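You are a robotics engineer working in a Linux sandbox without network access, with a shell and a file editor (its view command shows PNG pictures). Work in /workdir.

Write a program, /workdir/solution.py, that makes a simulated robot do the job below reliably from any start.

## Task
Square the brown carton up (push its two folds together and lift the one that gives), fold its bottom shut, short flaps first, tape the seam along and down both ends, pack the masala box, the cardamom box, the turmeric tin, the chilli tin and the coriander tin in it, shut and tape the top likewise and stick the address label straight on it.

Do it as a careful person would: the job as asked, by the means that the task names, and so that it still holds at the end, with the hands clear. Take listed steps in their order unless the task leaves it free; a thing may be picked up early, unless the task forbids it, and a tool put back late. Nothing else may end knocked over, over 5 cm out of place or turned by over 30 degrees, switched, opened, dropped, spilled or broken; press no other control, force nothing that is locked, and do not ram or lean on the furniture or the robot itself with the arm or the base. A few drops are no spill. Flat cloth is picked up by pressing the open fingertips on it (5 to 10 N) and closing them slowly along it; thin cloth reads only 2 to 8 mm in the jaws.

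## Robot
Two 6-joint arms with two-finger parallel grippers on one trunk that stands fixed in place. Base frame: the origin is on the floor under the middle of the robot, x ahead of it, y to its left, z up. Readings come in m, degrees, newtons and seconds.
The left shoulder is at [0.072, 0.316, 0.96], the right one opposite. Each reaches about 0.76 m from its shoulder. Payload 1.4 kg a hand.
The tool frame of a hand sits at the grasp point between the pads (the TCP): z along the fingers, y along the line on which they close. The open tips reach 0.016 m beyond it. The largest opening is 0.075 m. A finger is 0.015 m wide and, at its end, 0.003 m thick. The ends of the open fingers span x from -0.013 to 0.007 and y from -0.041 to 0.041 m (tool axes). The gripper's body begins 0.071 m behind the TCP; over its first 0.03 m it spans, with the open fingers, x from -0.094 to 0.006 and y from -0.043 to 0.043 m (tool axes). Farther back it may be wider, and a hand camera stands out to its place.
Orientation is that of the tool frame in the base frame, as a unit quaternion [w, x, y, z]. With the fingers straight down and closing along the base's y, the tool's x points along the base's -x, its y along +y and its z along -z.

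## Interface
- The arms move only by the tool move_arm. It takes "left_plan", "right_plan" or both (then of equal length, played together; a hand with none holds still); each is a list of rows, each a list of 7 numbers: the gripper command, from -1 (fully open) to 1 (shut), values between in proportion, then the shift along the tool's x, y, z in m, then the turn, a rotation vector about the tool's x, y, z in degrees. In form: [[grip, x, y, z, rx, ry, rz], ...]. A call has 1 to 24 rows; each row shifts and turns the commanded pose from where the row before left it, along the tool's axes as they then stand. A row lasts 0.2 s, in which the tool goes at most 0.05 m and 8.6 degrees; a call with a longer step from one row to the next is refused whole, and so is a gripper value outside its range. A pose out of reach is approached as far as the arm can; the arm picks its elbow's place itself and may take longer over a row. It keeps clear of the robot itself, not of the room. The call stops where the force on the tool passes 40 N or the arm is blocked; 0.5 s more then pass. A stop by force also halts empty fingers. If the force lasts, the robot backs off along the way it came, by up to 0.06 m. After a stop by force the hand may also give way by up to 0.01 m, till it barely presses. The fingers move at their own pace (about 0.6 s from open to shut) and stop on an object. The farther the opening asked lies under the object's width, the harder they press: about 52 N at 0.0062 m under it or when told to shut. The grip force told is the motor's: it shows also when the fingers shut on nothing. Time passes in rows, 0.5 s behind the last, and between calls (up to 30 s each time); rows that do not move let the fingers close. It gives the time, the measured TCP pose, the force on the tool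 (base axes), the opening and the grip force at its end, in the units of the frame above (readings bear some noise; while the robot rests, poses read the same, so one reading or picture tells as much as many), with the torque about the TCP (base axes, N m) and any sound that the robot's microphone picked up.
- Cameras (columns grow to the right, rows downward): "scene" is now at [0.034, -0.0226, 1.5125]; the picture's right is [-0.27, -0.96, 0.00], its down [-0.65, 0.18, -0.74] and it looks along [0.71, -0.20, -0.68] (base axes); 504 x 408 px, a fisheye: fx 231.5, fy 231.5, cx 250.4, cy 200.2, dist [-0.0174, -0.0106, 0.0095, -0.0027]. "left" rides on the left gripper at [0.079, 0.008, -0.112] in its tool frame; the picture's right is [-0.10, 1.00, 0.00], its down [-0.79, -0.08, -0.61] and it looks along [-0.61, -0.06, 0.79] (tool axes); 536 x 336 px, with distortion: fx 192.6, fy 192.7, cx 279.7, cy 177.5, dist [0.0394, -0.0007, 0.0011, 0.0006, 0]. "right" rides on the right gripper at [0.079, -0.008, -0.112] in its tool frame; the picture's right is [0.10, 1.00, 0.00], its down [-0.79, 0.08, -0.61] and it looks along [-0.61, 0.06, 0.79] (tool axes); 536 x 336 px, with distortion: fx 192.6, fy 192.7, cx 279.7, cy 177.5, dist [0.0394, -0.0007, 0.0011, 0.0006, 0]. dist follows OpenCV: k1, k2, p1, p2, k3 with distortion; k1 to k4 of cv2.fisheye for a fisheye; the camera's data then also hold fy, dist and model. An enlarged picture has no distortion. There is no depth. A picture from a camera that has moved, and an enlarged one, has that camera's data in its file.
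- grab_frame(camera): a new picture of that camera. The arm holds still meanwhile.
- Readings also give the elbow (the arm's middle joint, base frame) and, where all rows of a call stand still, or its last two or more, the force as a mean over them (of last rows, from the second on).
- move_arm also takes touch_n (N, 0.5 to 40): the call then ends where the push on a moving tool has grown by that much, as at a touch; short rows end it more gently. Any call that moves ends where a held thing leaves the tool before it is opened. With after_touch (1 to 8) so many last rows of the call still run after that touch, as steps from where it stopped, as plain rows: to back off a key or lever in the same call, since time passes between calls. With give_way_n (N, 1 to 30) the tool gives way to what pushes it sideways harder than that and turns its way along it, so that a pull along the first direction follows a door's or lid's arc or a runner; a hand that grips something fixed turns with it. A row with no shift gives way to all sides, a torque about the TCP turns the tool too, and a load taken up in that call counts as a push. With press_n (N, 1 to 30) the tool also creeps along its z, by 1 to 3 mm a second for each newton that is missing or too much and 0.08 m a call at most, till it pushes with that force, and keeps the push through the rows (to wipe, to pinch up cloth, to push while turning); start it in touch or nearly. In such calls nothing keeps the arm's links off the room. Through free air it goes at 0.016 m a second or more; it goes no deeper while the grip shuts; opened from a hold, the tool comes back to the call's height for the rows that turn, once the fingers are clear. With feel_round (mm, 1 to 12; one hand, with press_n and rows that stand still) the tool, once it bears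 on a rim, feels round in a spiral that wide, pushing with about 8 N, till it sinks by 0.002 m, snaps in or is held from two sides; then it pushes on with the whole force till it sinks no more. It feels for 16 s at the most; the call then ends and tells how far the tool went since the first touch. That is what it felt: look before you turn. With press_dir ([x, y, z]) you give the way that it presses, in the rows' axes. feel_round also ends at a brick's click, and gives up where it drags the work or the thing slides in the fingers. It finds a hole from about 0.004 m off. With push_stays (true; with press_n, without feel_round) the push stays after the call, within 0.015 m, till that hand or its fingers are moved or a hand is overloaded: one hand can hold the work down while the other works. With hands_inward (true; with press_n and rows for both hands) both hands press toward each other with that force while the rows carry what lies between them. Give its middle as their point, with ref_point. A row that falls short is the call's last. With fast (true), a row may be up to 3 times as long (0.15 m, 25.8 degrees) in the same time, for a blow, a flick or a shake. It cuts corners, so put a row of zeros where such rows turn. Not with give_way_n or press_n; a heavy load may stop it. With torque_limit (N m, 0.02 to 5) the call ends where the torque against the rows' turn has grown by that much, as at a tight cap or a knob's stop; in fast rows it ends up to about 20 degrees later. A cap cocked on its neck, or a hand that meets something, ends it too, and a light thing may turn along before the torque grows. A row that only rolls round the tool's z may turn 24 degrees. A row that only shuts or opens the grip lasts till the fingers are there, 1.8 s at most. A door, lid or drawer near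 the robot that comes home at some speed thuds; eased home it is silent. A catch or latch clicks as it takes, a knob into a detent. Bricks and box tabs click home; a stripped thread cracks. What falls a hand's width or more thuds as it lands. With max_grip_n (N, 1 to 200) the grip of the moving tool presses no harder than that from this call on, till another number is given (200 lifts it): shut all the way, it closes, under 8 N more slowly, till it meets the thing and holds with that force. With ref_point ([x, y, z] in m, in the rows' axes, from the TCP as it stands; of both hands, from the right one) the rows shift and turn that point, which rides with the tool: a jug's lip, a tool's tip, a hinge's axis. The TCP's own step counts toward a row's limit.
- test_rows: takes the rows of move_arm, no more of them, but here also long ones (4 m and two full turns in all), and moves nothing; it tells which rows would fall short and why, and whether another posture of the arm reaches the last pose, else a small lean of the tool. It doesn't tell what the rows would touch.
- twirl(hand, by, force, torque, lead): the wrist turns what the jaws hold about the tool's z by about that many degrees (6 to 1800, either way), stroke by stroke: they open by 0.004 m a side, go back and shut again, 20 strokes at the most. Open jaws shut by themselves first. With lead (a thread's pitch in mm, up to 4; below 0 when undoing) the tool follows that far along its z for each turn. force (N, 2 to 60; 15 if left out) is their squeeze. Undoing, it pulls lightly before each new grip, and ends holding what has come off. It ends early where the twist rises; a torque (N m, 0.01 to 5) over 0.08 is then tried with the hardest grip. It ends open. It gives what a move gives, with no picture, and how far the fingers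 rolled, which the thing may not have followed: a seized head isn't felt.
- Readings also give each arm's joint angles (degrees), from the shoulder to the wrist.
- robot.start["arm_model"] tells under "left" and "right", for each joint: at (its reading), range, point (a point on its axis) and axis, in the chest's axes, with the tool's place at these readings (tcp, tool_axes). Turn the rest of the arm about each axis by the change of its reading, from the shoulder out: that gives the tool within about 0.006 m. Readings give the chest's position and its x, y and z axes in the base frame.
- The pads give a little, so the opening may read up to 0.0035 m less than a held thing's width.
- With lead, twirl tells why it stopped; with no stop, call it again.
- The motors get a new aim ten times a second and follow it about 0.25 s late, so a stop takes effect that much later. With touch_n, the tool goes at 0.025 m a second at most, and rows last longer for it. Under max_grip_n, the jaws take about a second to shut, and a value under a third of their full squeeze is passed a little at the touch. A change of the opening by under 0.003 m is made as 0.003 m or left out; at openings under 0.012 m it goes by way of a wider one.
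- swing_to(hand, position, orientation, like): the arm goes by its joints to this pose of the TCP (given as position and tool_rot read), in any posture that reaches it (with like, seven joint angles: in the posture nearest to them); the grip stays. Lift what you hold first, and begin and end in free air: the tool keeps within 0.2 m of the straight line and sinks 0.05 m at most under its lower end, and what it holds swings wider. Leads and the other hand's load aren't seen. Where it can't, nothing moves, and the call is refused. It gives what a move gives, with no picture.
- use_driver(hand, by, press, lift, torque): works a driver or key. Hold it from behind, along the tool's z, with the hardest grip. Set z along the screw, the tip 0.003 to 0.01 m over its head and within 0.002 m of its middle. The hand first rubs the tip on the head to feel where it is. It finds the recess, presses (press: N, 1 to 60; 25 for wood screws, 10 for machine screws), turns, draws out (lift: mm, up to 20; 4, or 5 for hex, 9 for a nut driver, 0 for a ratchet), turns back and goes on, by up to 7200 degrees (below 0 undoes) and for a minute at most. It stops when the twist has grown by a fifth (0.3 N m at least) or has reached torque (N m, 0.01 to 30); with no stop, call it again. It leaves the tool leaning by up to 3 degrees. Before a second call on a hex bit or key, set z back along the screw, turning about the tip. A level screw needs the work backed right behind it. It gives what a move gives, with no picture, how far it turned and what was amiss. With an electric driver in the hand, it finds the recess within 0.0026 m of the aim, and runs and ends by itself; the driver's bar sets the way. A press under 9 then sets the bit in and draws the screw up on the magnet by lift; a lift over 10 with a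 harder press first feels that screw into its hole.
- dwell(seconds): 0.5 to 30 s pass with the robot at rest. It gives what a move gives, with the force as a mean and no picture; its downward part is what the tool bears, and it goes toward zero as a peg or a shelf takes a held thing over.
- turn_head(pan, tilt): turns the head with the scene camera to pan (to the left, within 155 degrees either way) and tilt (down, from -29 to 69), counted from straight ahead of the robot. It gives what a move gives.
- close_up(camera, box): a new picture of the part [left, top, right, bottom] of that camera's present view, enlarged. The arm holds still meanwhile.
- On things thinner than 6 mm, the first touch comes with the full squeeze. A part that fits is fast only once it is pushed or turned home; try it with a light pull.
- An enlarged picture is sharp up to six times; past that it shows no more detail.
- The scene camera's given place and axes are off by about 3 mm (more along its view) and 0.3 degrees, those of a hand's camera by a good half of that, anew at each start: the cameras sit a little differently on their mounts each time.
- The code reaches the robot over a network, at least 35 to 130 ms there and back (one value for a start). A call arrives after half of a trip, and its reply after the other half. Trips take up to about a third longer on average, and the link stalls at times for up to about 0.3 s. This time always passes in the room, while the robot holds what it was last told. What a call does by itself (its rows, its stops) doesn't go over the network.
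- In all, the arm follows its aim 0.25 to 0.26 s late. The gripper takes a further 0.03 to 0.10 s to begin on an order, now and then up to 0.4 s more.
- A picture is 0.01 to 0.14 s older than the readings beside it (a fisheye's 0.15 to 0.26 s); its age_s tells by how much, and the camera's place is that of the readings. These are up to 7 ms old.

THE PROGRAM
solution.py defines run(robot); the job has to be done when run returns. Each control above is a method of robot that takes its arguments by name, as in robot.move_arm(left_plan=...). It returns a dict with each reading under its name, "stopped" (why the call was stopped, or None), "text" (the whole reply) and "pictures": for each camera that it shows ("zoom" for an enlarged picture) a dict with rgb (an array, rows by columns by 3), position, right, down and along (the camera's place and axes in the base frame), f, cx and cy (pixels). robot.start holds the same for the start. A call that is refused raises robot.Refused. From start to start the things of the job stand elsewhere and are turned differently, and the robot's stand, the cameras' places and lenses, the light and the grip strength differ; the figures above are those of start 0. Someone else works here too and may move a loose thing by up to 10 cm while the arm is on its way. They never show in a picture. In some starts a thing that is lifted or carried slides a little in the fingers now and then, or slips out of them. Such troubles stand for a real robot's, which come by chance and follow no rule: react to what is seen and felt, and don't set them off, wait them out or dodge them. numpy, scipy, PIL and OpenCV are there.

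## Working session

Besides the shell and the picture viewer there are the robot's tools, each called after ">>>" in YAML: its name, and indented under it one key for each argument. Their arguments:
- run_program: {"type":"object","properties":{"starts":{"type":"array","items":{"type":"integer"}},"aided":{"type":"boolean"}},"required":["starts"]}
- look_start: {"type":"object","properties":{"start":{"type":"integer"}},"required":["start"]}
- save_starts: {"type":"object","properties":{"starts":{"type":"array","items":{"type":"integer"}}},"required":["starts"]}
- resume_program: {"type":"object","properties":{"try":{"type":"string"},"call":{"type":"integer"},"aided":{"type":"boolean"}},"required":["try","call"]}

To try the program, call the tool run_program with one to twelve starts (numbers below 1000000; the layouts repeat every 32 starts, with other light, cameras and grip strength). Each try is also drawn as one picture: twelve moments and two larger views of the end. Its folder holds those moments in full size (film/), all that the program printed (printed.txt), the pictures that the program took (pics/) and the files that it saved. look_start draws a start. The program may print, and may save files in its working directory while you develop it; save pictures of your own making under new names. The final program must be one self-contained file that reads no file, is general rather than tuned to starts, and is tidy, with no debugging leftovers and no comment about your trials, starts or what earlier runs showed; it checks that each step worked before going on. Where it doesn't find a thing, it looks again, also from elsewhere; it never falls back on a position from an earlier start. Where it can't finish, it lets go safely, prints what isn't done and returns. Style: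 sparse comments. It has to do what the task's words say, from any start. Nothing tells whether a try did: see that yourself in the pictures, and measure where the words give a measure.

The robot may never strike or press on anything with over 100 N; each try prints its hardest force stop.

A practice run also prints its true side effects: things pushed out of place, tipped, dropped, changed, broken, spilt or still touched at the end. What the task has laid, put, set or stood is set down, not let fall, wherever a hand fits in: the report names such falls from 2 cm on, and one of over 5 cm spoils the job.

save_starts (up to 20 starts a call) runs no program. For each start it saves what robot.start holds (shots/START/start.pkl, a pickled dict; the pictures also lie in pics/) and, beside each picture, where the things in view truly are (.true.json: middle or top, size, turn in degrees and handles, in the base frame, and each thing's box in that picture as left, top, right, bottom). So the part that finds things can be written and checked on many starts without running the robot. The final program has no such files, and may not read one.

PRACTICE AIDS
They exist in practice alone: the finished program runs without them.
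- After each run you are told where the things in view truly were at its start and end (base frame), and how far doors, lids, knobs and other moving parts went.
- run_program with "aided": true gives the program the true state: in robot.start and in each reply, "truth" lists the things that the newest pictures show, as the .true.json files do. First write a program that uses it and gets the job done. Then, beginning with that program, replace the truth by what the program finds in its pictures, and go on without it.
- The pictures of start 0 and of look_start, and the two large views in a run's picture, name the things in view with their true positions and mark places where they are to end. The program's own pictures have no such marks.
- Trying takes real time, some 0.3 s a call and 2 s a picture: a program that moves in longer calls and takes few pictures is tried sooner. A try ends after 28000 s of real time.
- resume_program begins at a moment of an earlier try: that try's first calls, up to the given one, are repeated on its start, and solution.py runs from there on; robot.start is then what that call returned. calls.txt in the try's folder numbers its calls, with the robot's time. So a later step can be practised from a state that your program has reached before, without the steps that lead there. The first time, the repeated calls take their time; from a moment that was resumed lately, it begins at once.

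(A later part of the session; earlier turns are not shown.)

View /tmp/m.png

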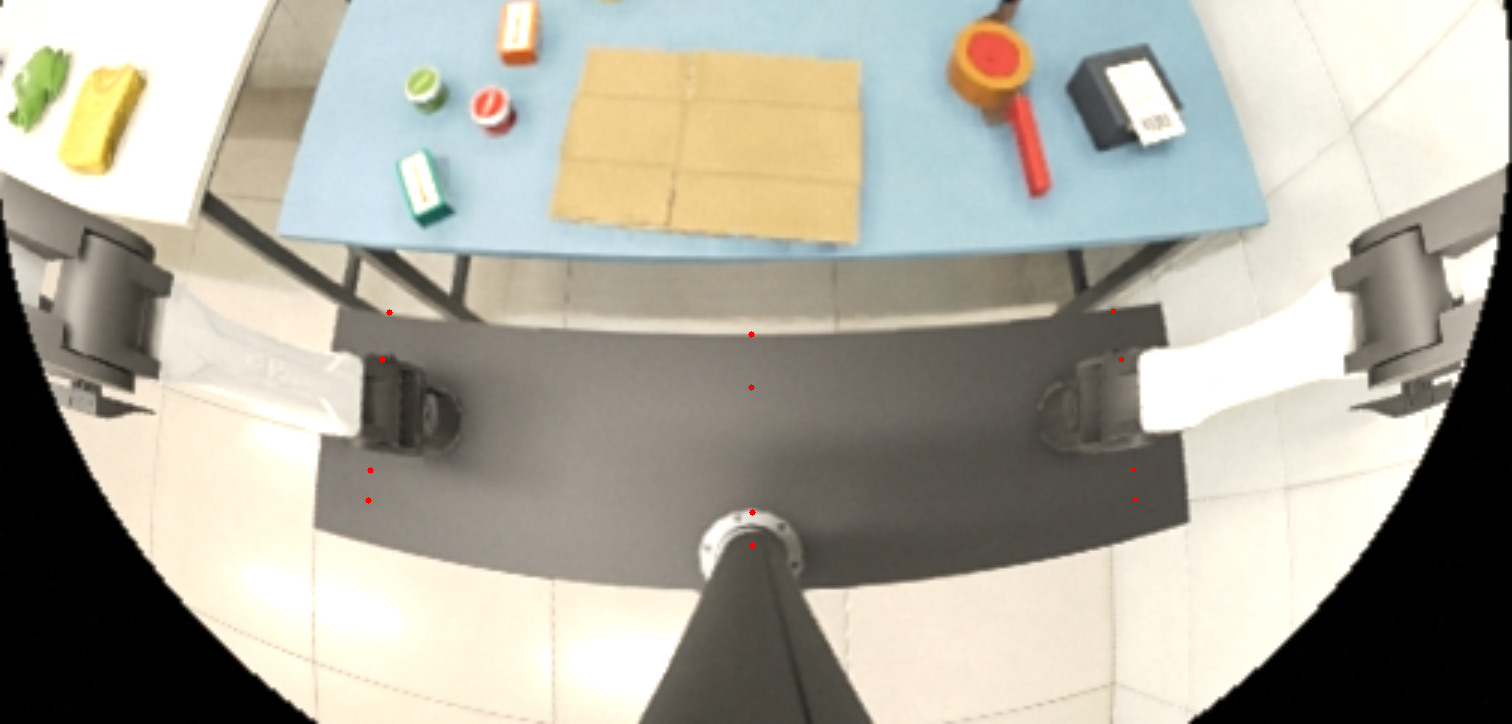

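```bash
cd /workdir/dev; ls -la; wc -l *.py; cat base.py
```

```text
total 308
drwxr-xr-x 2 agent agent  4096 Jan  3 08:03 .
drwxr-xr-x 8 agent agent  4096 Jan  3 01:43 ..
-rw-r--r-- 1 agent agent 14838 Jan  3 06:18 base.py
-rw-r--r-- 1 agent agent  2222 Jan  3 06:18 boxlib.py
-rw-r--r-- 1 agent agent  1452 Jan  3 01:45 calib0.py
-rw-r--r-- 1 agent agent  4102 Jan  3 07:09 dbg.py
-rw-r--r-- 1 agent agent  1914 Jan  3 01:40 e1.py
-rw-r--r-- 1 agent agent  2959 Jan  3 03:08 e10.py
-rw-r--r-- 1 agent agent   964 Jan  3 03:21 e11.py
-rw-r--r-- 1 agent agent  1388 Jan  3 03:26 e12.py
-rw-r--r-- 1 agent agent  1720 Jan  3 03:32 e13.py
-rw-r--r-- 1 agent agent  1696 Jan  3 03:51 e14.py
-rw-r--r-- 1 agent agent  1183 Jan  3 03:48 e15.py
-rw-r--r-- 1 agent agent  1072 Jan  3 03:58 e16.py
-rw-r--r-- 1 agent agent  1155 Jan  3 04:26 e17.py
-rw-r--r-- 1 agent agent  1016 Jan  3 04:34 e18.py
-rw-r--r-- 1 agent agent  2246 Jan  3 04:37 e19.py
-rw-r--r-- 1 agent agent   985 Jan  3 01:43 e2.py
-rw-r--r-- 1 agent agent  2838 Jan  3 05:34 e20.py
-rw-r--r-- 1 agent agent  1676 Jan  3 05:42 e21.py
-rw-r--r-- 1 agent agent  2241 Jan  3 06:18 e22.py
-rw-r--r-- 1 agent agent  1805 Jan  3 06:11 e23.py
-rw-r--r-- 1 agent agent  2463 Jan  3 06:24 e24.py
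-rw-r--r-- 1 agent agent  1643 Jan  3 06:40 e25.py
-rw-r--r-- 1 agent agent   424 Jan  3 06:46 e26.py
-rw-r--r-- 1 agent agent  1169 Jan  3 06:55 e27.py
-rw-r--r-- 1 agent agent  1918 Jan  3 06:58 e28.py
-rw-r--r-- 1 agent agent  1121 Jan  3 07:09 e29.py
-rw-r--r-- 1 agent agent  1293 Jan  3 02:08 e3.py
-rw-r--r-- 1 agent agent  1360 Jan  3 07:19 e30.py
-rw-r--r-- 1 agent agent  1553 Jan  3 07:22 e31.py
-rw-r--r-- 1 agent agent  1432 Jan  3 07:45 e32.py
-rw-r--r-- 1 agent agent   762 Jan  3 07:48 e33.py
-rw-r--r-- 1 agent agent   634 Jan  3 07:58 e34.py
-rw-r--r-- 1 agent agent   745 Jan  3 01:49 e4.py
-rw-r--r-- 1 agent agent  1964 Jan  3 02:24 e5.py
-rw-r--r-- 1 agent agent  1052 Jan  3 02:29 e6.py
-rw-r--r-- 1 agent agent  1754 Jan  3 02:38 e7.py
-rw-r--r-- 1 agent agent   637 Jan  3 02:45 e8.py
-rw-r--r-- 1 agent agent  1388 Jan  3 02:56 e9.py
-rw-r--r-- 1 agent agent  1795 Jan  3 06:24 flaplib.py
-rw-r--r-- 1 agent agent  1281 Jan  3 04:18 gunlib.py
-rw-r--r-- 1 agent agent  8180 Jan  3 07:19 job.py
-rw-r--r-- 1 agent agent  1183 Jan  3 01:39 kin.py
-rw-r--r-- 1 agent agent  1595 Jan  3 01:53 lay.py
-rwxr-xr-x 1 agent agent   120 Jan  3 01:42 mk.sh
-rw-r--r-- 1 agent agent   465 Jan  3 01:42 off.py
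-rw-r--r-- 1 agent agent   570 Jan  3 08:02 offsee.py
-rw-r--r-- 1 agent agent   899 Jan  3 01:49 ov.py
-rw-r--r-- 1 agent agent  9181 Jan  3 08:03 see.py
-rw-r--r-- 1 agent agent  1963 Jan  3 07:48 sq.py
-rw-r--r-- 1 agent agent   224 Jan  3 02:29 t1.py
-rw-r--r-- 1 agent agent  1063 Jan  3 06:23 t10.py
-rw-r--r-- 1 agent agent   996 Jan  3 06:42 t11.py
-rw-r--r-- 1 agent agent   891 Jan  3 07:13 t12.py
-rw-r--r-- 1 agent agent   878 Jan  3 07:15 t13.py
-rw-r--r-- 1 agent agent  1435 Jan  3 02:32 t2.py
-rw-r--r-- 1 agent agent  2476 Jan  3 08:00 t20.py
-rw-r--r-- 1 agent agent  1550 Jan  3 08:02 t21.py
-rw-r--r-- 1 agent agent   827 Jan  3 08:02 t22.py
-rw-r--r-- 1 agent agent  1309 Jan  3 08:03 t23.py
-rw-r--r-- 1 agent agent  1218 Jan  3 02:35 t3.py
-rw-r--r-- 1 agent agent  1155 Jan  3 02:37 t4.py
-rw-r--r-- 1 agent agent   543 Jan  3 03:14 t5.py
-rw-r--r-- 1 agent agent   854 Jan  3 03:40 t6.py
-rw-r--r-- 1 agent agent  1112 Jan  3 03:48 t7.py
-rw-r--r-- 1 agent agent   541 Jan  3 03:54 t8.py
-rw-r--r-- 1 agent agent  1092 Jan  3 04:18 t9.py
-rw-r--r-- 1 agent agent  1074 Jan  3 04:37 tapelib.py
-rw-r--r-- 1 agent agent  2105 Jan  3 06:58 truthsee.py
   341 base.py
    34 boxlib.py
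    27 calib0.py
    88 dbg.py
    34 e1.py
    45 e10.py
    15 e11.py
    19 e12.py
    28 e13.py
    26 e14.py
    20 e15.py
    16 e16.py
    16 e17.py
    21 e18.py
    39 e19.py
    22 e2.py
    46 e20.py
    30 e21.py
    32 e22.py
    26 e23.py
    32 e24.py
    27 e25.py
     7 e26.py
    20 e27.py
    33 e28.py
    18 e29.py
    22 e3.py
    18 e30.py
    18 e31.py
    24 e32.py
    13 e33.py
    10 e34.py
    16 e4.py
    34 e5.py
    19 e6.py
    31 e7.py
    13 e8.py
    22 e9.py
    32 flaplib.py
    23 gunlib.py
   194 job.py
    25 kin.py
    27 lay.py
    10 off.py
     9 offsee.py
    16 ov.py
   183 see.py
    28 sq.py
     4 t1.py
    19 t10.py
    22 t11.py
    19 t12.py
    21 t13.py
    22 t2.py
    30 t20.py
    20 t21.py
    11 t22.py
    16 t23.py
    27 t3.py
    25 t4.py
    14 t5.py
    20 t6.py
    21 t7.py
    15 t8.py
    16 t9.py
    21 tapelib.py
    30 truthsee.py
  2222 total
from functools import lru_cache

import numpy as np
import cv2
from scipy.spatial.transform import Rotation as Rot
from scipy.optimize import least_squares

TABLE = 0.74
X, Y, Z = np.eye(3)
SWEEP = np.array([1.0, 1.0, 0.8, 0.5, 0.5, 0.3])
STIFFNESS = np.array([350.0, 350.0, 350.0, 10.0, 11.0, 10.0])


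def vec(*a):
    return np.array(a, float)


def unit(v):
    v = np.asarray(v, float)
    return v / np.linalg.norm(v)


def rot(axis, deg):
    return Rot.from_rotvec(unit(axis) * np.radians(deg)).as_matrix()


def turn_between(Ra, Rb):
    return Rot.from_matrix(Ra.T @ Rb).as_rotvec(degrees=True)


def tool(z, x):
    """Tool frame with the fingers along z and the camera on the side of x."""
    z = unit(z)
    x = unit(np.asarray(x, float) - z * np.dot(x, z))
    return np.column_stack([x, np.cross(z, x), z])


def down(yaw=0.0):
    return rot(Z, yaw) @ tool(-Z, -X)


def wrap(a, period=360.0):
    return (a + period / 2) % period - period / 2


class Chain:
    def __init__(self, model, chest):
        used = [0, 1, 3, 4, 5, 6]
        self.at = np.radians(np.array(model['at'])[used])
        self.limits = np.radians(np.array(model['range'])[used])
        self.points = np.array(model['point'])[used] + chest
        self.axes = np.array([unit(a) for a in np.array(model['axis'])[used]])
        self.cross = [np.cross(np.eye(3), a) for a in self.axes]
        self.tcp = np.array(model['tcp']) + chest
        self.R = Rot.from_matrix(np.array(model['tool_axes']).T).as_matrix()

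    def fk(self, q):
        R, t, P, A = np.eye(3), np.zeros(3), [], []
        for i in range(6):
            P.append(R @ self.points[i] + t)
            A.append(R @ self.axes[i])
            a, K = q[i] - self.at[i], self.cross[i]
            r = np.eye(3) + np.sin(a) * K + (1 - np.cos(a)) * K @ K
            t = t + R @ (self.points[i] - r @ self.points[i])
            R = R @ r
        return R @ self.tcp + t, R @ self.R, np.array(P), np.array(A)

    def many(self, Q):
        """Tool positions, orientations and joint points for rows of joint angles."""
        R, t, P = np.tile(np.eye(3), (len(Q), 1, 1)), np.zeros((len(Q), 3)), []
        for i in range(6):
            P.append(R @ self.points[i] + t)
            a, K = (Q[:, i] - self.at[i])[:, None, None], self.cross[i]
            R = R @ (np.eye(3) + np.sin(a) * K + (1 - np.cos(a)) * (K @ K))
            t = P[-1] - R @ self.points[i]
        return R @ self.tcp + t, R @ self.R, P

    def ik(self, p, R, q, steps=40):
        """Joint angles nearest to q, and their margin to the limits in degrees (below 0: out of reach)."""
        q = np.array(q, float)
        for _ in range(steps):
            pc, Rc, P, A = self.fk(q)
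            e = np.r_[p - pc, 0.2 * Rot.from_matrix(R @ Rc.T).as_rotvec()]
            if np.linalg.norm(e) < 2e-4:
                return q, np.degrees(np.minimum(q - self.limits[:, 0], self.limits[:, 1] - q).min())
            J = np.vstack([np.cross(A, pc - P).T, 0.2 * A.T])
            d = J.T @ np.linalg.solve(J @ J.T + 1e-4 * np.eye(6), e)
            q = q + d * min(1.0, 0.4 / np.abs(d).max())
        return q, -99.0


class Arm:
    def __init__(self, name, start):
        self.name = name
        self.side = 1 if name == 'left' else -1
        self.chain = Chain(start['arm_model'][name], np.array(start['chest position']))
        self.load = np.zeros((0, 4))
        self.read(start)
        self.resync()
        self.grip = 1.0 if self.squeeze > 5 else opening(self.gap)

    def read(self, r):
        n = self.name
        w, x, y, z = r[n + '_tool_rot']
        self.p = np.array(r[n + '_position'])
        self.R = Rot.from_quat([x, y, z, w]).as_matrix()
        self.q = np.radians(np.array(r[n + '_joint angles'])[[0, 1, 3, 4, 5, 6]])
        self.force = np.array(r.get(n + '_mean force', r[n + '_contact_force']))
        self.torque = np.array(r[n + '_wrist_torque'])
        self.gap = r[n + '_finger_gap']
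        self.squeeze = r[n + '_gripper_force']

    def resync(self):
        self.cp, self.cR = self.sent = self.p, self.R
        self.trim, self.twist = np.zeros(3), np.eye(3)

    def balls(self, Q, gap):
        """Centres and radii of balls that cover arm, hand and load, for rows of joint angles."""
        p, R, P = self.chain.many(np.atleast_2d(Q))
        hand = np.vstack([hand_spheres(gap), self.load])
        joints = (p + R @ vec(-0.044, 0, -0.185), P[3], P[2], P[1])
        links = [np.linspace(a, b, n, axis=1) for a, b, n in zip(joints, joints[1:], (3, 7, 7))]
        centres = np.concatenate([p[:, None] + hand[:, :3] @ R.transpose(0, 2, 1)] + links, axis=1)
        return centres, np.r_[hand[:, 3], np.full(17, 0.038)]

    def loaded(self, p, R, *pushes):
        """The command under which the soft arm rests at p, R while it exerts each (force, at point)."""
        q, _ = self.chain.ik(p, R, self.q)
        _, _, P, A = self.chain.fk(q)
        tau = sum(np.cross(A, at - P) @ force for force, at in pushes)
        return self.chain.fk(q + tau / STIFFNESS)[:2]


def opening(gap):
    return float(np.clip(1 - 2 * gap / 0.075, -1, 1))


class Body:
    def __init__(self, robot):
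        self.robot = robot
        self.L, self.R = Arm('left', robot.start), Arm('right', robot.start)
        self.last = robot.start
        self.heard = []
        self.blocks = {'table': [(vec(0.7, 0, TABLE - 0.1), np.eye(3), vec(1.0, 2.0, 0.2))],
                       'trunk': [(vec(0.0, 0, 1.1), np.eye(3), vec(0.14, 0.12, 1.0))]}
        self.dice = np.random.default_rng(0)

    def take(self, r):
        if 'left_position' in r:
            self.L.read(r)
            self.R.read(r)
            self.last = r
            self.heard += str(r.get('heard', '')).split(', ')
        return r

    def move(self, paths, step=0.035, turn=7.5, rest=0, **options):
        """Plays waypoints (position, orientation, grip) of one or both arms in step. Tells why it stopped, if it did."""
        rows = {a: [] for a in paths}
        wanted = {a: (a.cp, a.cR, a.grip) for a in paths}
        now = {a: (*a.sent, a.grip) for a in paths}
        for k in range(max(len(w) for w in paths.values())):
            goal = {}
            for a, way in paths.items():
                w = list(way[min(k, len(way) - 1)]) + [None, None]
                p, R, g = wanted[a] = tuple(wanted[a][i] if w[i] is None else w[i] for i in range(3))
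                goal[a] = (p + a.trim, a.twist @ R, g)
            n = max(1, *(int(np.ceil(max(np.linalg.norm(goal[a][0] - now[a][0]) / step,
                                         np.linalg.norm(turn_between(now[a][1], goal[a][1])) / turn) - 1e-6))
                         for a in paths))
            for a in paths:
                (p0, R0, _), (p1, R1, g) = now[a], goal[a]
                d = turn_between(R0, R1) / n
                for i in range(n):
                    Ri = R0 @ Rot.from_rotvec(d * i, degrees=True).as_matrix()
                    rows[a].append([float(v) for v in (g, *(Ri.T @ (p1 - p0) / n), *d)])
            now = goal
        for a in paths:
            rows[a] += [[float(now[a][2])] + [0.0] * 6] * rest
        total = len(next(iter(rows.values())))
        size = int(np.ceil(total / np.ceil(total / 24)))
        for i in range(0, total, size):
            r = self.take(self.robot.move_arm(**{a.name + '_plan': rows[a][i:i + size] for a in paths}, **options))
            why = r['stopped'] or next((k for k in r if 'out of reach' in k), None)
            if why:
                for a in paths:
                    a.resync()
                    a.grip = rows[a][i][0]
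                return why
        for a in paths:
            a.cp, a.cR, a.grip = np.array(wanted[a][0]), np.array(wanted[a][1]), wanted[a][2]
            a.sent = now[a][:2]
        return None

    def settle(self, *arms, pose=None, within=0.002):
        """Trims the commands till the soft arms read the wanted poses."""
        for _ in range(3):
            off = {a: pose or (a.cp, a.cR) for a in arms}
            off = {a: (p, R) for a, (p, R) in off.items()
                   if np.linalg.norm(p - a.p) > within or np.linalg.norm(turn_between(a.R, R)) > 1.2}
            if not off:
                return
            for a, (p, R) in off.items():
                a.trim = a.trim + p - a.p
                a.twist = a.twist @ R @ a.R.T
            self.move({a: [(None,)] for a in off}, rest=1)

    def other(self, arm):
        return self.R if arm is self.L else self.L

    def room(self, arm, Q, gap, beside=None, ignore=()):
        """How far the arm stays from the things and from the other arm, for rows of joint angles."""
        c, r = arm.balls(Q, gap)
        blocks = [k for name, ks in self.blocks.items() if name not in ignore for k in ks]
        least = np.min([(outside(c, *k) - r).min(1) for k in blocks], axis=0)
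        other = self.other(arm)
        c2, r2 = other.balls(other.q if beside is None else beside, other.gap)
        d = (c ** 2).sum(2)[:, :, None] + (c2 ** 2).sum(2)[:, None] - 2 * c @ c2.transpose(0, 2, 1)
        return np.minimum(least, (np.sqrt(np.maximum(d, 0)) - r[:, None] - r2).min((1, 2)))

    def route(self, arm, goal, gap, wide=0.028):
        """Joint corners of a short way to the goal that keeps off everything known."""
        ends = np.array([arm.q, goal])
        tight = self.room(arm, ends, gap) - 0.004
        tips = arm.chain.many(ends)[0]

        def lack(way):
            Q = np.vstack([np.linspace(a, b, 2 + int(np.abs(b - a).max() / 0.07)) for a, b in zip(way, way[1:])])
            near = np.linalg.norm(arm.chain.many(Q)[0][:, None] - tips, axis=2)
            return (np.minimum(wide, (tight + 0.2 * near).min(1)) - self.room(arm, Q, gap)).max()

        def cost(way):
            return 400 * max(lack(way), 0) + sum(np.linalg.norm((b - a) * SWEEP) for a, b in zip(way, way[1:]))

        if lack(ends) <= 0:
            return ends
        low, high = (arm.chain.limits + vec(0.12, -0.12)).T
        lifts = [np.radians([0, -a, -e, 0, 0, 0]) for a in (0, 10, 25) for e in (0, 15, 30)]
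        ways = [np.array([ends[0], *np.clip(ends + d, low, high), ends[1]]) for d in lifts]
        best, way = min(((cost(w), w) for w in ways), key=lambda cw: cw[0])
        for k in range(400):
            if k >= 40 and k % 20 == 0 and lack(way) <= 0.001:
                break
            trial = way.copy()
            moved = self.dice.choice([[1, 0], [0, 1], [1, 1]])[:, None] * self.dice.normal(0, self.dice.choice([0.05, 0.15, 0.4]), 6)
            trial[1:3] = np.clip(trial[1:3] + moved, low, high)
            c = cost(trial)
            if c < best:
                best, way = c, trial
        return way

    def travel(self, goals, **options):
        """Takes arms through free air to poses (position, orientation and grip, if that changes)."""
        for a, (p, R, *grip) in goals.items():
            q, margin = solve(a, p, R)
            gap = max(a.gap, 0.0375 * (1 - grip[0])) if grip else a.gap
            way = self.route(a, q, gap)
            Q = np.vstack([np.linspace(u, v, 2 + int(np.abs(v - u).max() / 0.17))[1:] for u, v in zip(way, way[1:])])
            a.trim, a.twist = np.zeros(3), np.eye(3)
            poses = list(zip(*a.chain.many(Q)[:2]))[:-1] + [(p, R)]
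            why = self.move({a: [(*w, *grip) for w in poses]}, **{'step': 0.045, 'turn': 8.4, **options})
            if why:
                return why

    def go(self, arm, p=None, R=None, grip=None, **options):
        return self.move({arm: [(p, R, grip)]}, **options)

    def head(self, pan, tilt):
        self.take(self.robot.turn_head(pan=pan, tilt=tilt))

    def frame(self, camera):
        return View(self.robot.grab_frame(camera=camera)['pictures'][camera])


def solve(arm, p, R):
    heading = -arm.side * np.arctan2(p[1] - 0.3 * arm.side, p[0] - 0.06)
    best = (None, -1e9)
    for j4, j6 in ((30, 0), (30, 80), (30, -80), (-20, 0)):
        q, m = arm.chain.ik(p, R, np.r_[heading, np.radians([35, 80, j4, 90, j6])])
        if m > best[1]:
            best = (q, m)
        if m > 0:
            break
    return best


class View:
    def __init__(self, pic):
        self.rgb = np.asarray(pic['rgb'])
        self.o = np.array(pic['position'], float)
        self.R = Rot.from_matrix(np.column_stack([pic['right'], pic['down'], pic['along']])).as_matrix()
        self.K = np.array([[pic['f'], 0, pic['cx']], [0, pic.get('fy', pic['f']), pic['cy']], [0, 0, 1.0]])
        self.fisheye = pic.get('model') == 'fisheye'
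        self.dist = np.array(pic.get('dist', np.zeros(5)), float)

    def project(self, points):
        c = (np.asarray(points, float) - self.o) @ self.R
        flat = c.reshape(-1, 3)
        k = self.dist
        if self.fisheye:
            r = np.hypot(flat[:, 0], flat[:, 1]) + 1e-12
            t = np.arctan2(r, flat[:, 2])
            s = t * (1 + k[0] * t ** 2 + k[1] * t ** 4 + k[2] * t ** 6 + k[3] * t ** 8) / r
            u, v = flat[:, 0] * s, flat[:, 1] * s
        else:
            x, y = (flat[:, :2] / np.maximum(flat[:, 2:], 1e-3)).T
            r2 = np.minimum(x * x + y * y, 9.0)
            s = 1 + k[0] * r2 + k[1] * r2 ** 2
            u = x * s + 2 * k[2] * x * y + k[3] * (r2 + 2 * x * x)
            v = y * s + k[2] * (r2 + 2 * y * y) + 2 * k[3] * x * y
        uv = np.stack([u * self.K[0, 0] + self.K[0, 2], v * self.K[1, 1] + self.K[1, 2]], -1)
        return uv.reshape(c.shape[:-1] + (2,))

    def rays(self, uv):
        uv = np.asarray(uv, float)
        undo = cv2.fisheye.undistortPoints if self.fisheye else cv2.undistortPoints
        n = undo(uv.reshape(-1, 1, 2), self.K, self.dist).reshape(-1, 2)
        return (np.c_[n, np.ones(len(n))] @ self.R.T).reshape(uv.shape[:-1] + (3,))

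    def on_plane(self, uv, z):
        d = self.rays(uv)
        return self.o + d * (z - self.o[2]) / d[..., 2:]


@lru_cache(64)
def hand_spheres(gap):
    """Rows of x, y, z, radius in the tool frame."""
    s = []
    for z, thick in ((0.013, 0.003), (0.004, 0.006), (-0.008, 0.009), (-0.022, 0.013), (-0.038, 0.019), (-0.055, 0.026)):
        r, back = thick / 2, -0.005 - 1.26 * (0.015 - z)
        for x in np.linspace(0.006 - r, back + r, 2 + int(-back / 0.015)):
            s += [(x, side * (gap / 2 + r), z, r) for side in (-1, 1)]
    s += [(x, y, -0.083, 0.012) for x in np.linspace(-0.085, -0.006, 6) for y in np.linspace(-0.035, 0.035, 5)]
    s += [(-0.044, 0, z, 0.032) for z in (-0.115, -0.14, -0.165)]
    s += [(0.08, 0, -0.125, 0.019), (0.055, 0, -0.13, 0.013), (0.03, 0, -0.13, 0.013), (0.005, 0, -0.13, 0.013)]
    return np.array(s)


def outside(points, middle, axes, size):
    """Signed distance of points from a block."""
    d = np.abs((points - middle) @ axes) - np.asarray(size) / 2
    return np.linalg.norm(np.maximum(d, 0), axis=-1) + np.minimum(d.max(-1), 0)
```

```bash
cd /workdir/dev; cat see.py
```

```text
LENGTH, WIDTH, HEIGHT, FLAP = 0.22, 0.15, 0.101, 0.076
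BLUE = vec(86, 103, 117)
PACKET, TIN = vec(0.085, 0.048, 0.036), vec(0.054, 0.054, 0.041)
GOODS = {'masala box': (PACKET, 13, 29, 0.47), 'cardamom box': (PACKET, 155, 192, 0.37), 'turmeric tin': (TIN, 39, 56, 0.56),
         'chilli tin': (TIN, -14, 12, 0.48), 'coriander tin': (TIN, 66, 125, 0.3)}
LABEL = vec(0.114, 0.076, 0.0)
LABEL_Z = TABLE + 0.075
CORNERS = np.array([[i, j, k] for i in (-0.5, 0.5) for j in (-0.5, 0.5) for k in (-0.5, 0.5)])
RING = np.array([[np.cos(a) / 2, np.sin(a) / 2, k] for a in np.linspace(0, 2 * np.pi, 20, endpoint=False) for k in (-0.5, 0.5)])


def heading(v):
    return np.degrees(np.arctan2(v[1], v[0]))


def sincos(deg):
    return np.sin(np.radians(deg)), np.cos(np.radians(deg))


def yawed(deg):
    s, c = sincos(deg)
    return np.array([[c, -s, 0], [s, c, 0], [0, 0, 1.0]])


def placed(parts, pose, z=TABLE):
    """Point sets of a thing's convex parts, taken from its own frame to the pose x, y, yaw."""
    return [p @ yawed(pose[2]).T + (pose[0], pose[1], z) for p in parts]


class Picture(View):
    """A view whose colours are balanced on the table's blue."""

    def __init__(self, pic, blue=None):
        super().__init__(pic)
        self.blue = self.table_colour() if blue is None else blue
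        rgb = (cv2.GaussianBlur(self.rgb, (0, 0), 0.7) * (BLUE / self.blue)).astype(np.float32)
        self.hue, self.sat, self.val = cv2.split(cv2.cvtColor(rgb / 255, cv2.COLOR_RGB2HSV))
        r, g, b = cv2.split(np.log(rgb + 4))
        self.warm = r - b
        tint = np.log(BLUE + 4)
        off = np.hypot(r - b - tint[0] + tint[2], 1.5 * (g - b - tint[1] + tint[2]))
        self.table = (np.clip(1.9 - off / 0.11, 0, 1) * (self.val > 0.14)).astype(np.float32)

    def table_colour(self):
        h, w = self.rgb.shape[:2]
        u = self.project([(x, y, TABLE) for x in np.arange(0.33, 0.86, 0.01) for y in np.arange(-0.58, 0.62, 0.01)
                          if (vec(x, y, TABLE) - self.o) @ self.R[:, 2] > 0.05]).astype(int)
        u = u[(u >= 0).all(1) & (u < (w, h)).all(1)]
        seen = cv2.blur(self.rgb, (3, 3))[u[:, 1], u[:, 0]] + 1.0
        seen = seen[seen[:, 1] > 0.7 * np.median(seen[:, 1])]
        cold = seen[:, 2] / seen[:, 0]
        return np.median(seen[cold > 0.9 * np.percentile(cold, 80)], 0)

    def coloured(self, low, high, sat):
        return ((self.hue - low) % 360 < high - low) & (self.sat > sat) & (self.val > 0.13)

    def card(self):
        """Speaks for cardboard (1) or for bare table (-1) at each pixel."""
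        return (np.clip(self.warm / 0.12 - 1, 0, 1) * self.coloured(18, 65, 0.1) - self.table).astype(np.float32)

    def mask(self, parts):
        mask = np.zeros(self.rgb.shape[:2], np.uint8)
        for part in parts:
            cv2.fillConvexPoly(mask, cv2.convexHull(np.clip(self.project(part) * 16, -1e5, 1e5).astype(np.int32)), 1, shift=4)
        return mask

    def share(self, score, parts):
        return cv2.mean(score.astype(np.float32), self.mask(parts))[0]

    def fit(self, score, shape, guesses, steps, rounds=5):
        """The parameters whose outline takes in the most score."""
        score = score.astype(np.float32)

        def gain(x):
            mask = self.mask(shape(x))
            return cv2.mean(score, mask)[0] * cv2.countNonZero(mask)

        best, x = max(((gain(g), np.array(g, float)) for g in guesses), key=lambda k: k[0])
        moves = np.diag(steps)[np.array(steps) > 0]
        moves = [*moves, *(0.7 * (a + s * b) for i, a in enumerate(moves[:4]) for b in moves[:i] for s in (-1, 1))]
        for size in 0.5 ** np.arange(rounds):
            for _ in range(12):
                before = best
                for d in (s * size * m for m in moves for s in (-1, 1)):
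                    if (g := gain(x + d)) > best:
                        best, x = g, x + d
                if best == before:
                    break
        return x

    def blobs(self, mask, z, join=5):
        """Area in square metres and place of each patch of the mask, if it lies level at height z; the largest first."""
        grown = cv2.dilate(mask.astype(np.uint8), np.ones((join, join), np.uint8))
        count, index = cv2.connectedComponents(grown)
        found = []
        for k in np.flatnonzero(np.bincount(index[mask], minlength=count) > 12):
            uv = np.argwhere((index == k) & mask)[:, ::-1]
            p = self.on_plane(uv.mean(0), z)
            if self.rays(uv.mean(0))[2] < 0:
                d = p - self.o
                found.append((len(uv) * (d @ self.R[:, 2]) ** 3 / self.K[0, 0] ** 2 / -d[2], p))
        return sorted(found, key=lambda k: -k[0])


def find_table(pic):
    """The table's front edge, its right and left ends, and the foot of the card that stands on it."""
    xs, ys = np.arange(0.1, 1.2, 0.004), np.arange(-1.0, 1.0, 0.004)
    uv = pic.project(np.stack([*np.meshgrid(xs, ys, indexing='ij'), np.full((len(xs), len(ys)), TABLE)], -1))
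    top, bright = (cv2.remap(m.astype(np.float32), uv.astype(np.float32), None, cv2.INTER_LINEAR) > 0.5
                   for m in (pic.table * (pic.val > 0.3), (pic.val > 0.5) & (pic.sat < 0.2)))
    index = cv2.connectedComponents(cv2.morphologyEx(top.astype(np.uint8), cv2.MORPH_OPEN, np.ones((5, 5), np.uint8)))[1]
    top = index == np.bincount(index[index > 0]).argmax()
    front, back = xs[top.sum(1) > 70][[0, -1]]
    right, left = ys[top.sum(0) > 50][[0, -1]]
    bright &= (xs > front + 0.3)[:, None] & (xs < back - 0.03)[:, None] & (ys > right + 0.2) & (ys < left - 0.2)
    rows = np.flatnonzero(bright.sum(1) > 45)
    span = ys[bright[rows[0]:rows[0] + 10].any(0)][[0, -1]] if len(rows) else (0, 0)
    return front + 0.005, right, left, (xs[rows[0]] if len(rows) else back, *span)


def goods_shape(name, pose):
    size = GOODS[name][0]
    return placed([(RING if size is TIN else CORNERS) * size], pose, TABLE + size[2] / 2)


def find_goods(pic, name, where):
    """Pose of a packet or tin that stands on the table at a place that where accepts."""
    size, *colour = GOODS[name]
    own = pic.coloured(*colour)
    score = np.where(own, 2, 0.7 - 1.4 * pic.table - 0.8 * (pic.card() > 0.5))
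    found = []
    for area, p in pic.blobs(own, TABLE + 0.025, 9)[:6]:
        if 0.0002 < area < 0.009 and where(p):
            guesses = [(*p[:2], a) for a in (range(0, 180, 15) if size is PACKET else [0])]
            pose = pic.fit(score, lambda x: goods_shape(name, x), guesses, (0.008, 0.008, 10 * (size is PACKET)))
            found.append((pic.share(score, goods_shape(name, pose)), pose))
    fits, pose = max(found, key=lambda k: k[0], default=(0, None))
    return pose if fits > 0.45 else None


GUN_RED = [RING * (0.072, 0.072, 0.002) + (0.037, 0.0085, 0.056), CORNERS * (0.118, 0.023, 0.022) + (-0.0927, -0.0178, 0.029)]
GUN_ROLL = [RING * (0.11, 0.11, 0.048) + (0.037, 0.0085, 0.029)]


def find_gun(pic, where):
    red, roll = pic.coloured(-14, 14, 0.5), pic.coloured(20, 48, 0.58)
    score = red - 0.5 * pic.table - 0.5 * roll
    guesses = [(*(p - yawed(a) @ part.mean(0))[:2], a) for area, p in pic.blobs(red, TABLE + 0.05)[:4] if area > 0.001 and where(p)
               for part in GUN_RED for a in range(0, 360, 8)]
    if guesses:
        pose = pic.fit(score, lambda x: placed(GUN_RED, x), guesses, (0.008, 0.008, 4))
        if pic.share(score, placed(GUN_RED, pose)) > 0.4:
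            return pose


def find_label(pic, where):
    """Pose of the label on its feeder; the yaw points from its free end into the feeder."""
    white = (pic.val > 0.5) & (pic.sat < 0.2)
    dark = (pic.val < 0.32) & (pic.sat < 0.3)
    score = cv2.morphologyEx(white.astype(np.uint8), cv2.MORPH_CLOSE, np.ones((5, 5), np.uint8)) * 1.5 - 0.5
    guesses = [(*p[:2], a) for area, p in pic.blobs(white, LABEL_Z) if 0.003 < area < 0.012 and where(p) for a in range(0, 180, 10)]
    if guesses:
        pose = pic.fit(score, lambda x: placed([CORNERS * LABEL], x, LABEL_Z), guesses, (0.006, 0.006, 4))
        if pic.share(score, placed([CORNERS * LABEL], pose, LABEL_Z)) > 0.5:
            ends = [pic.share(dark, placed([CORNERS * (0.02, 0.1, 0) + s * 0.072 * X], pose, LABEL_Z)) for s in (1, -1)]
            return vec(*pose[:2], wrap(pose[2] + 180 * (ends[1] > ends[0] + 0.2 or pose[2] > 90 and ends[0] < ends[1] + 0.2)))


FLAT = [CORNERS * (HEIGHT + 2 * FLAP, LENGTH + WIDTH - 0.002, 0.004) + 0.006 * Z]


def find_flat(pic, where):
    """Pose of the flat carton; with yaw 0 the fold that lifts is on the right."""
    score = pic.card() - 1.5 * pic.coloured(0, 60, 0.62)
    guesses = [(*p[:2], a) for area, p in pic.blobs(score > 0.5, TABLE) if area > 0.03 and where(p) for a in range(-90, 90, 10)]
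    if guesses:
        pose = pic.fit(score, lambda x: placed(FLAT, x), guesses, (0.016, 0.016, 5), 6)
        slots = [min(pic.share(pic.val, placed([CORNERS * (0.05, 0.003, 0) + (x, y, 0.01)], pose)) for y in s * np.arange(0.023, 0.048, 0.002))
                 for s in (1, -1) for x in (-0.09, 0.09)]
        if pic.share(score, placed(FLAT, pose)) > 0.4:
            return vec(*pose[:2], wrap(pose[2] + 180 * (sum(slots[2:]) < 0.85 * sum(slots[:2]))))
```

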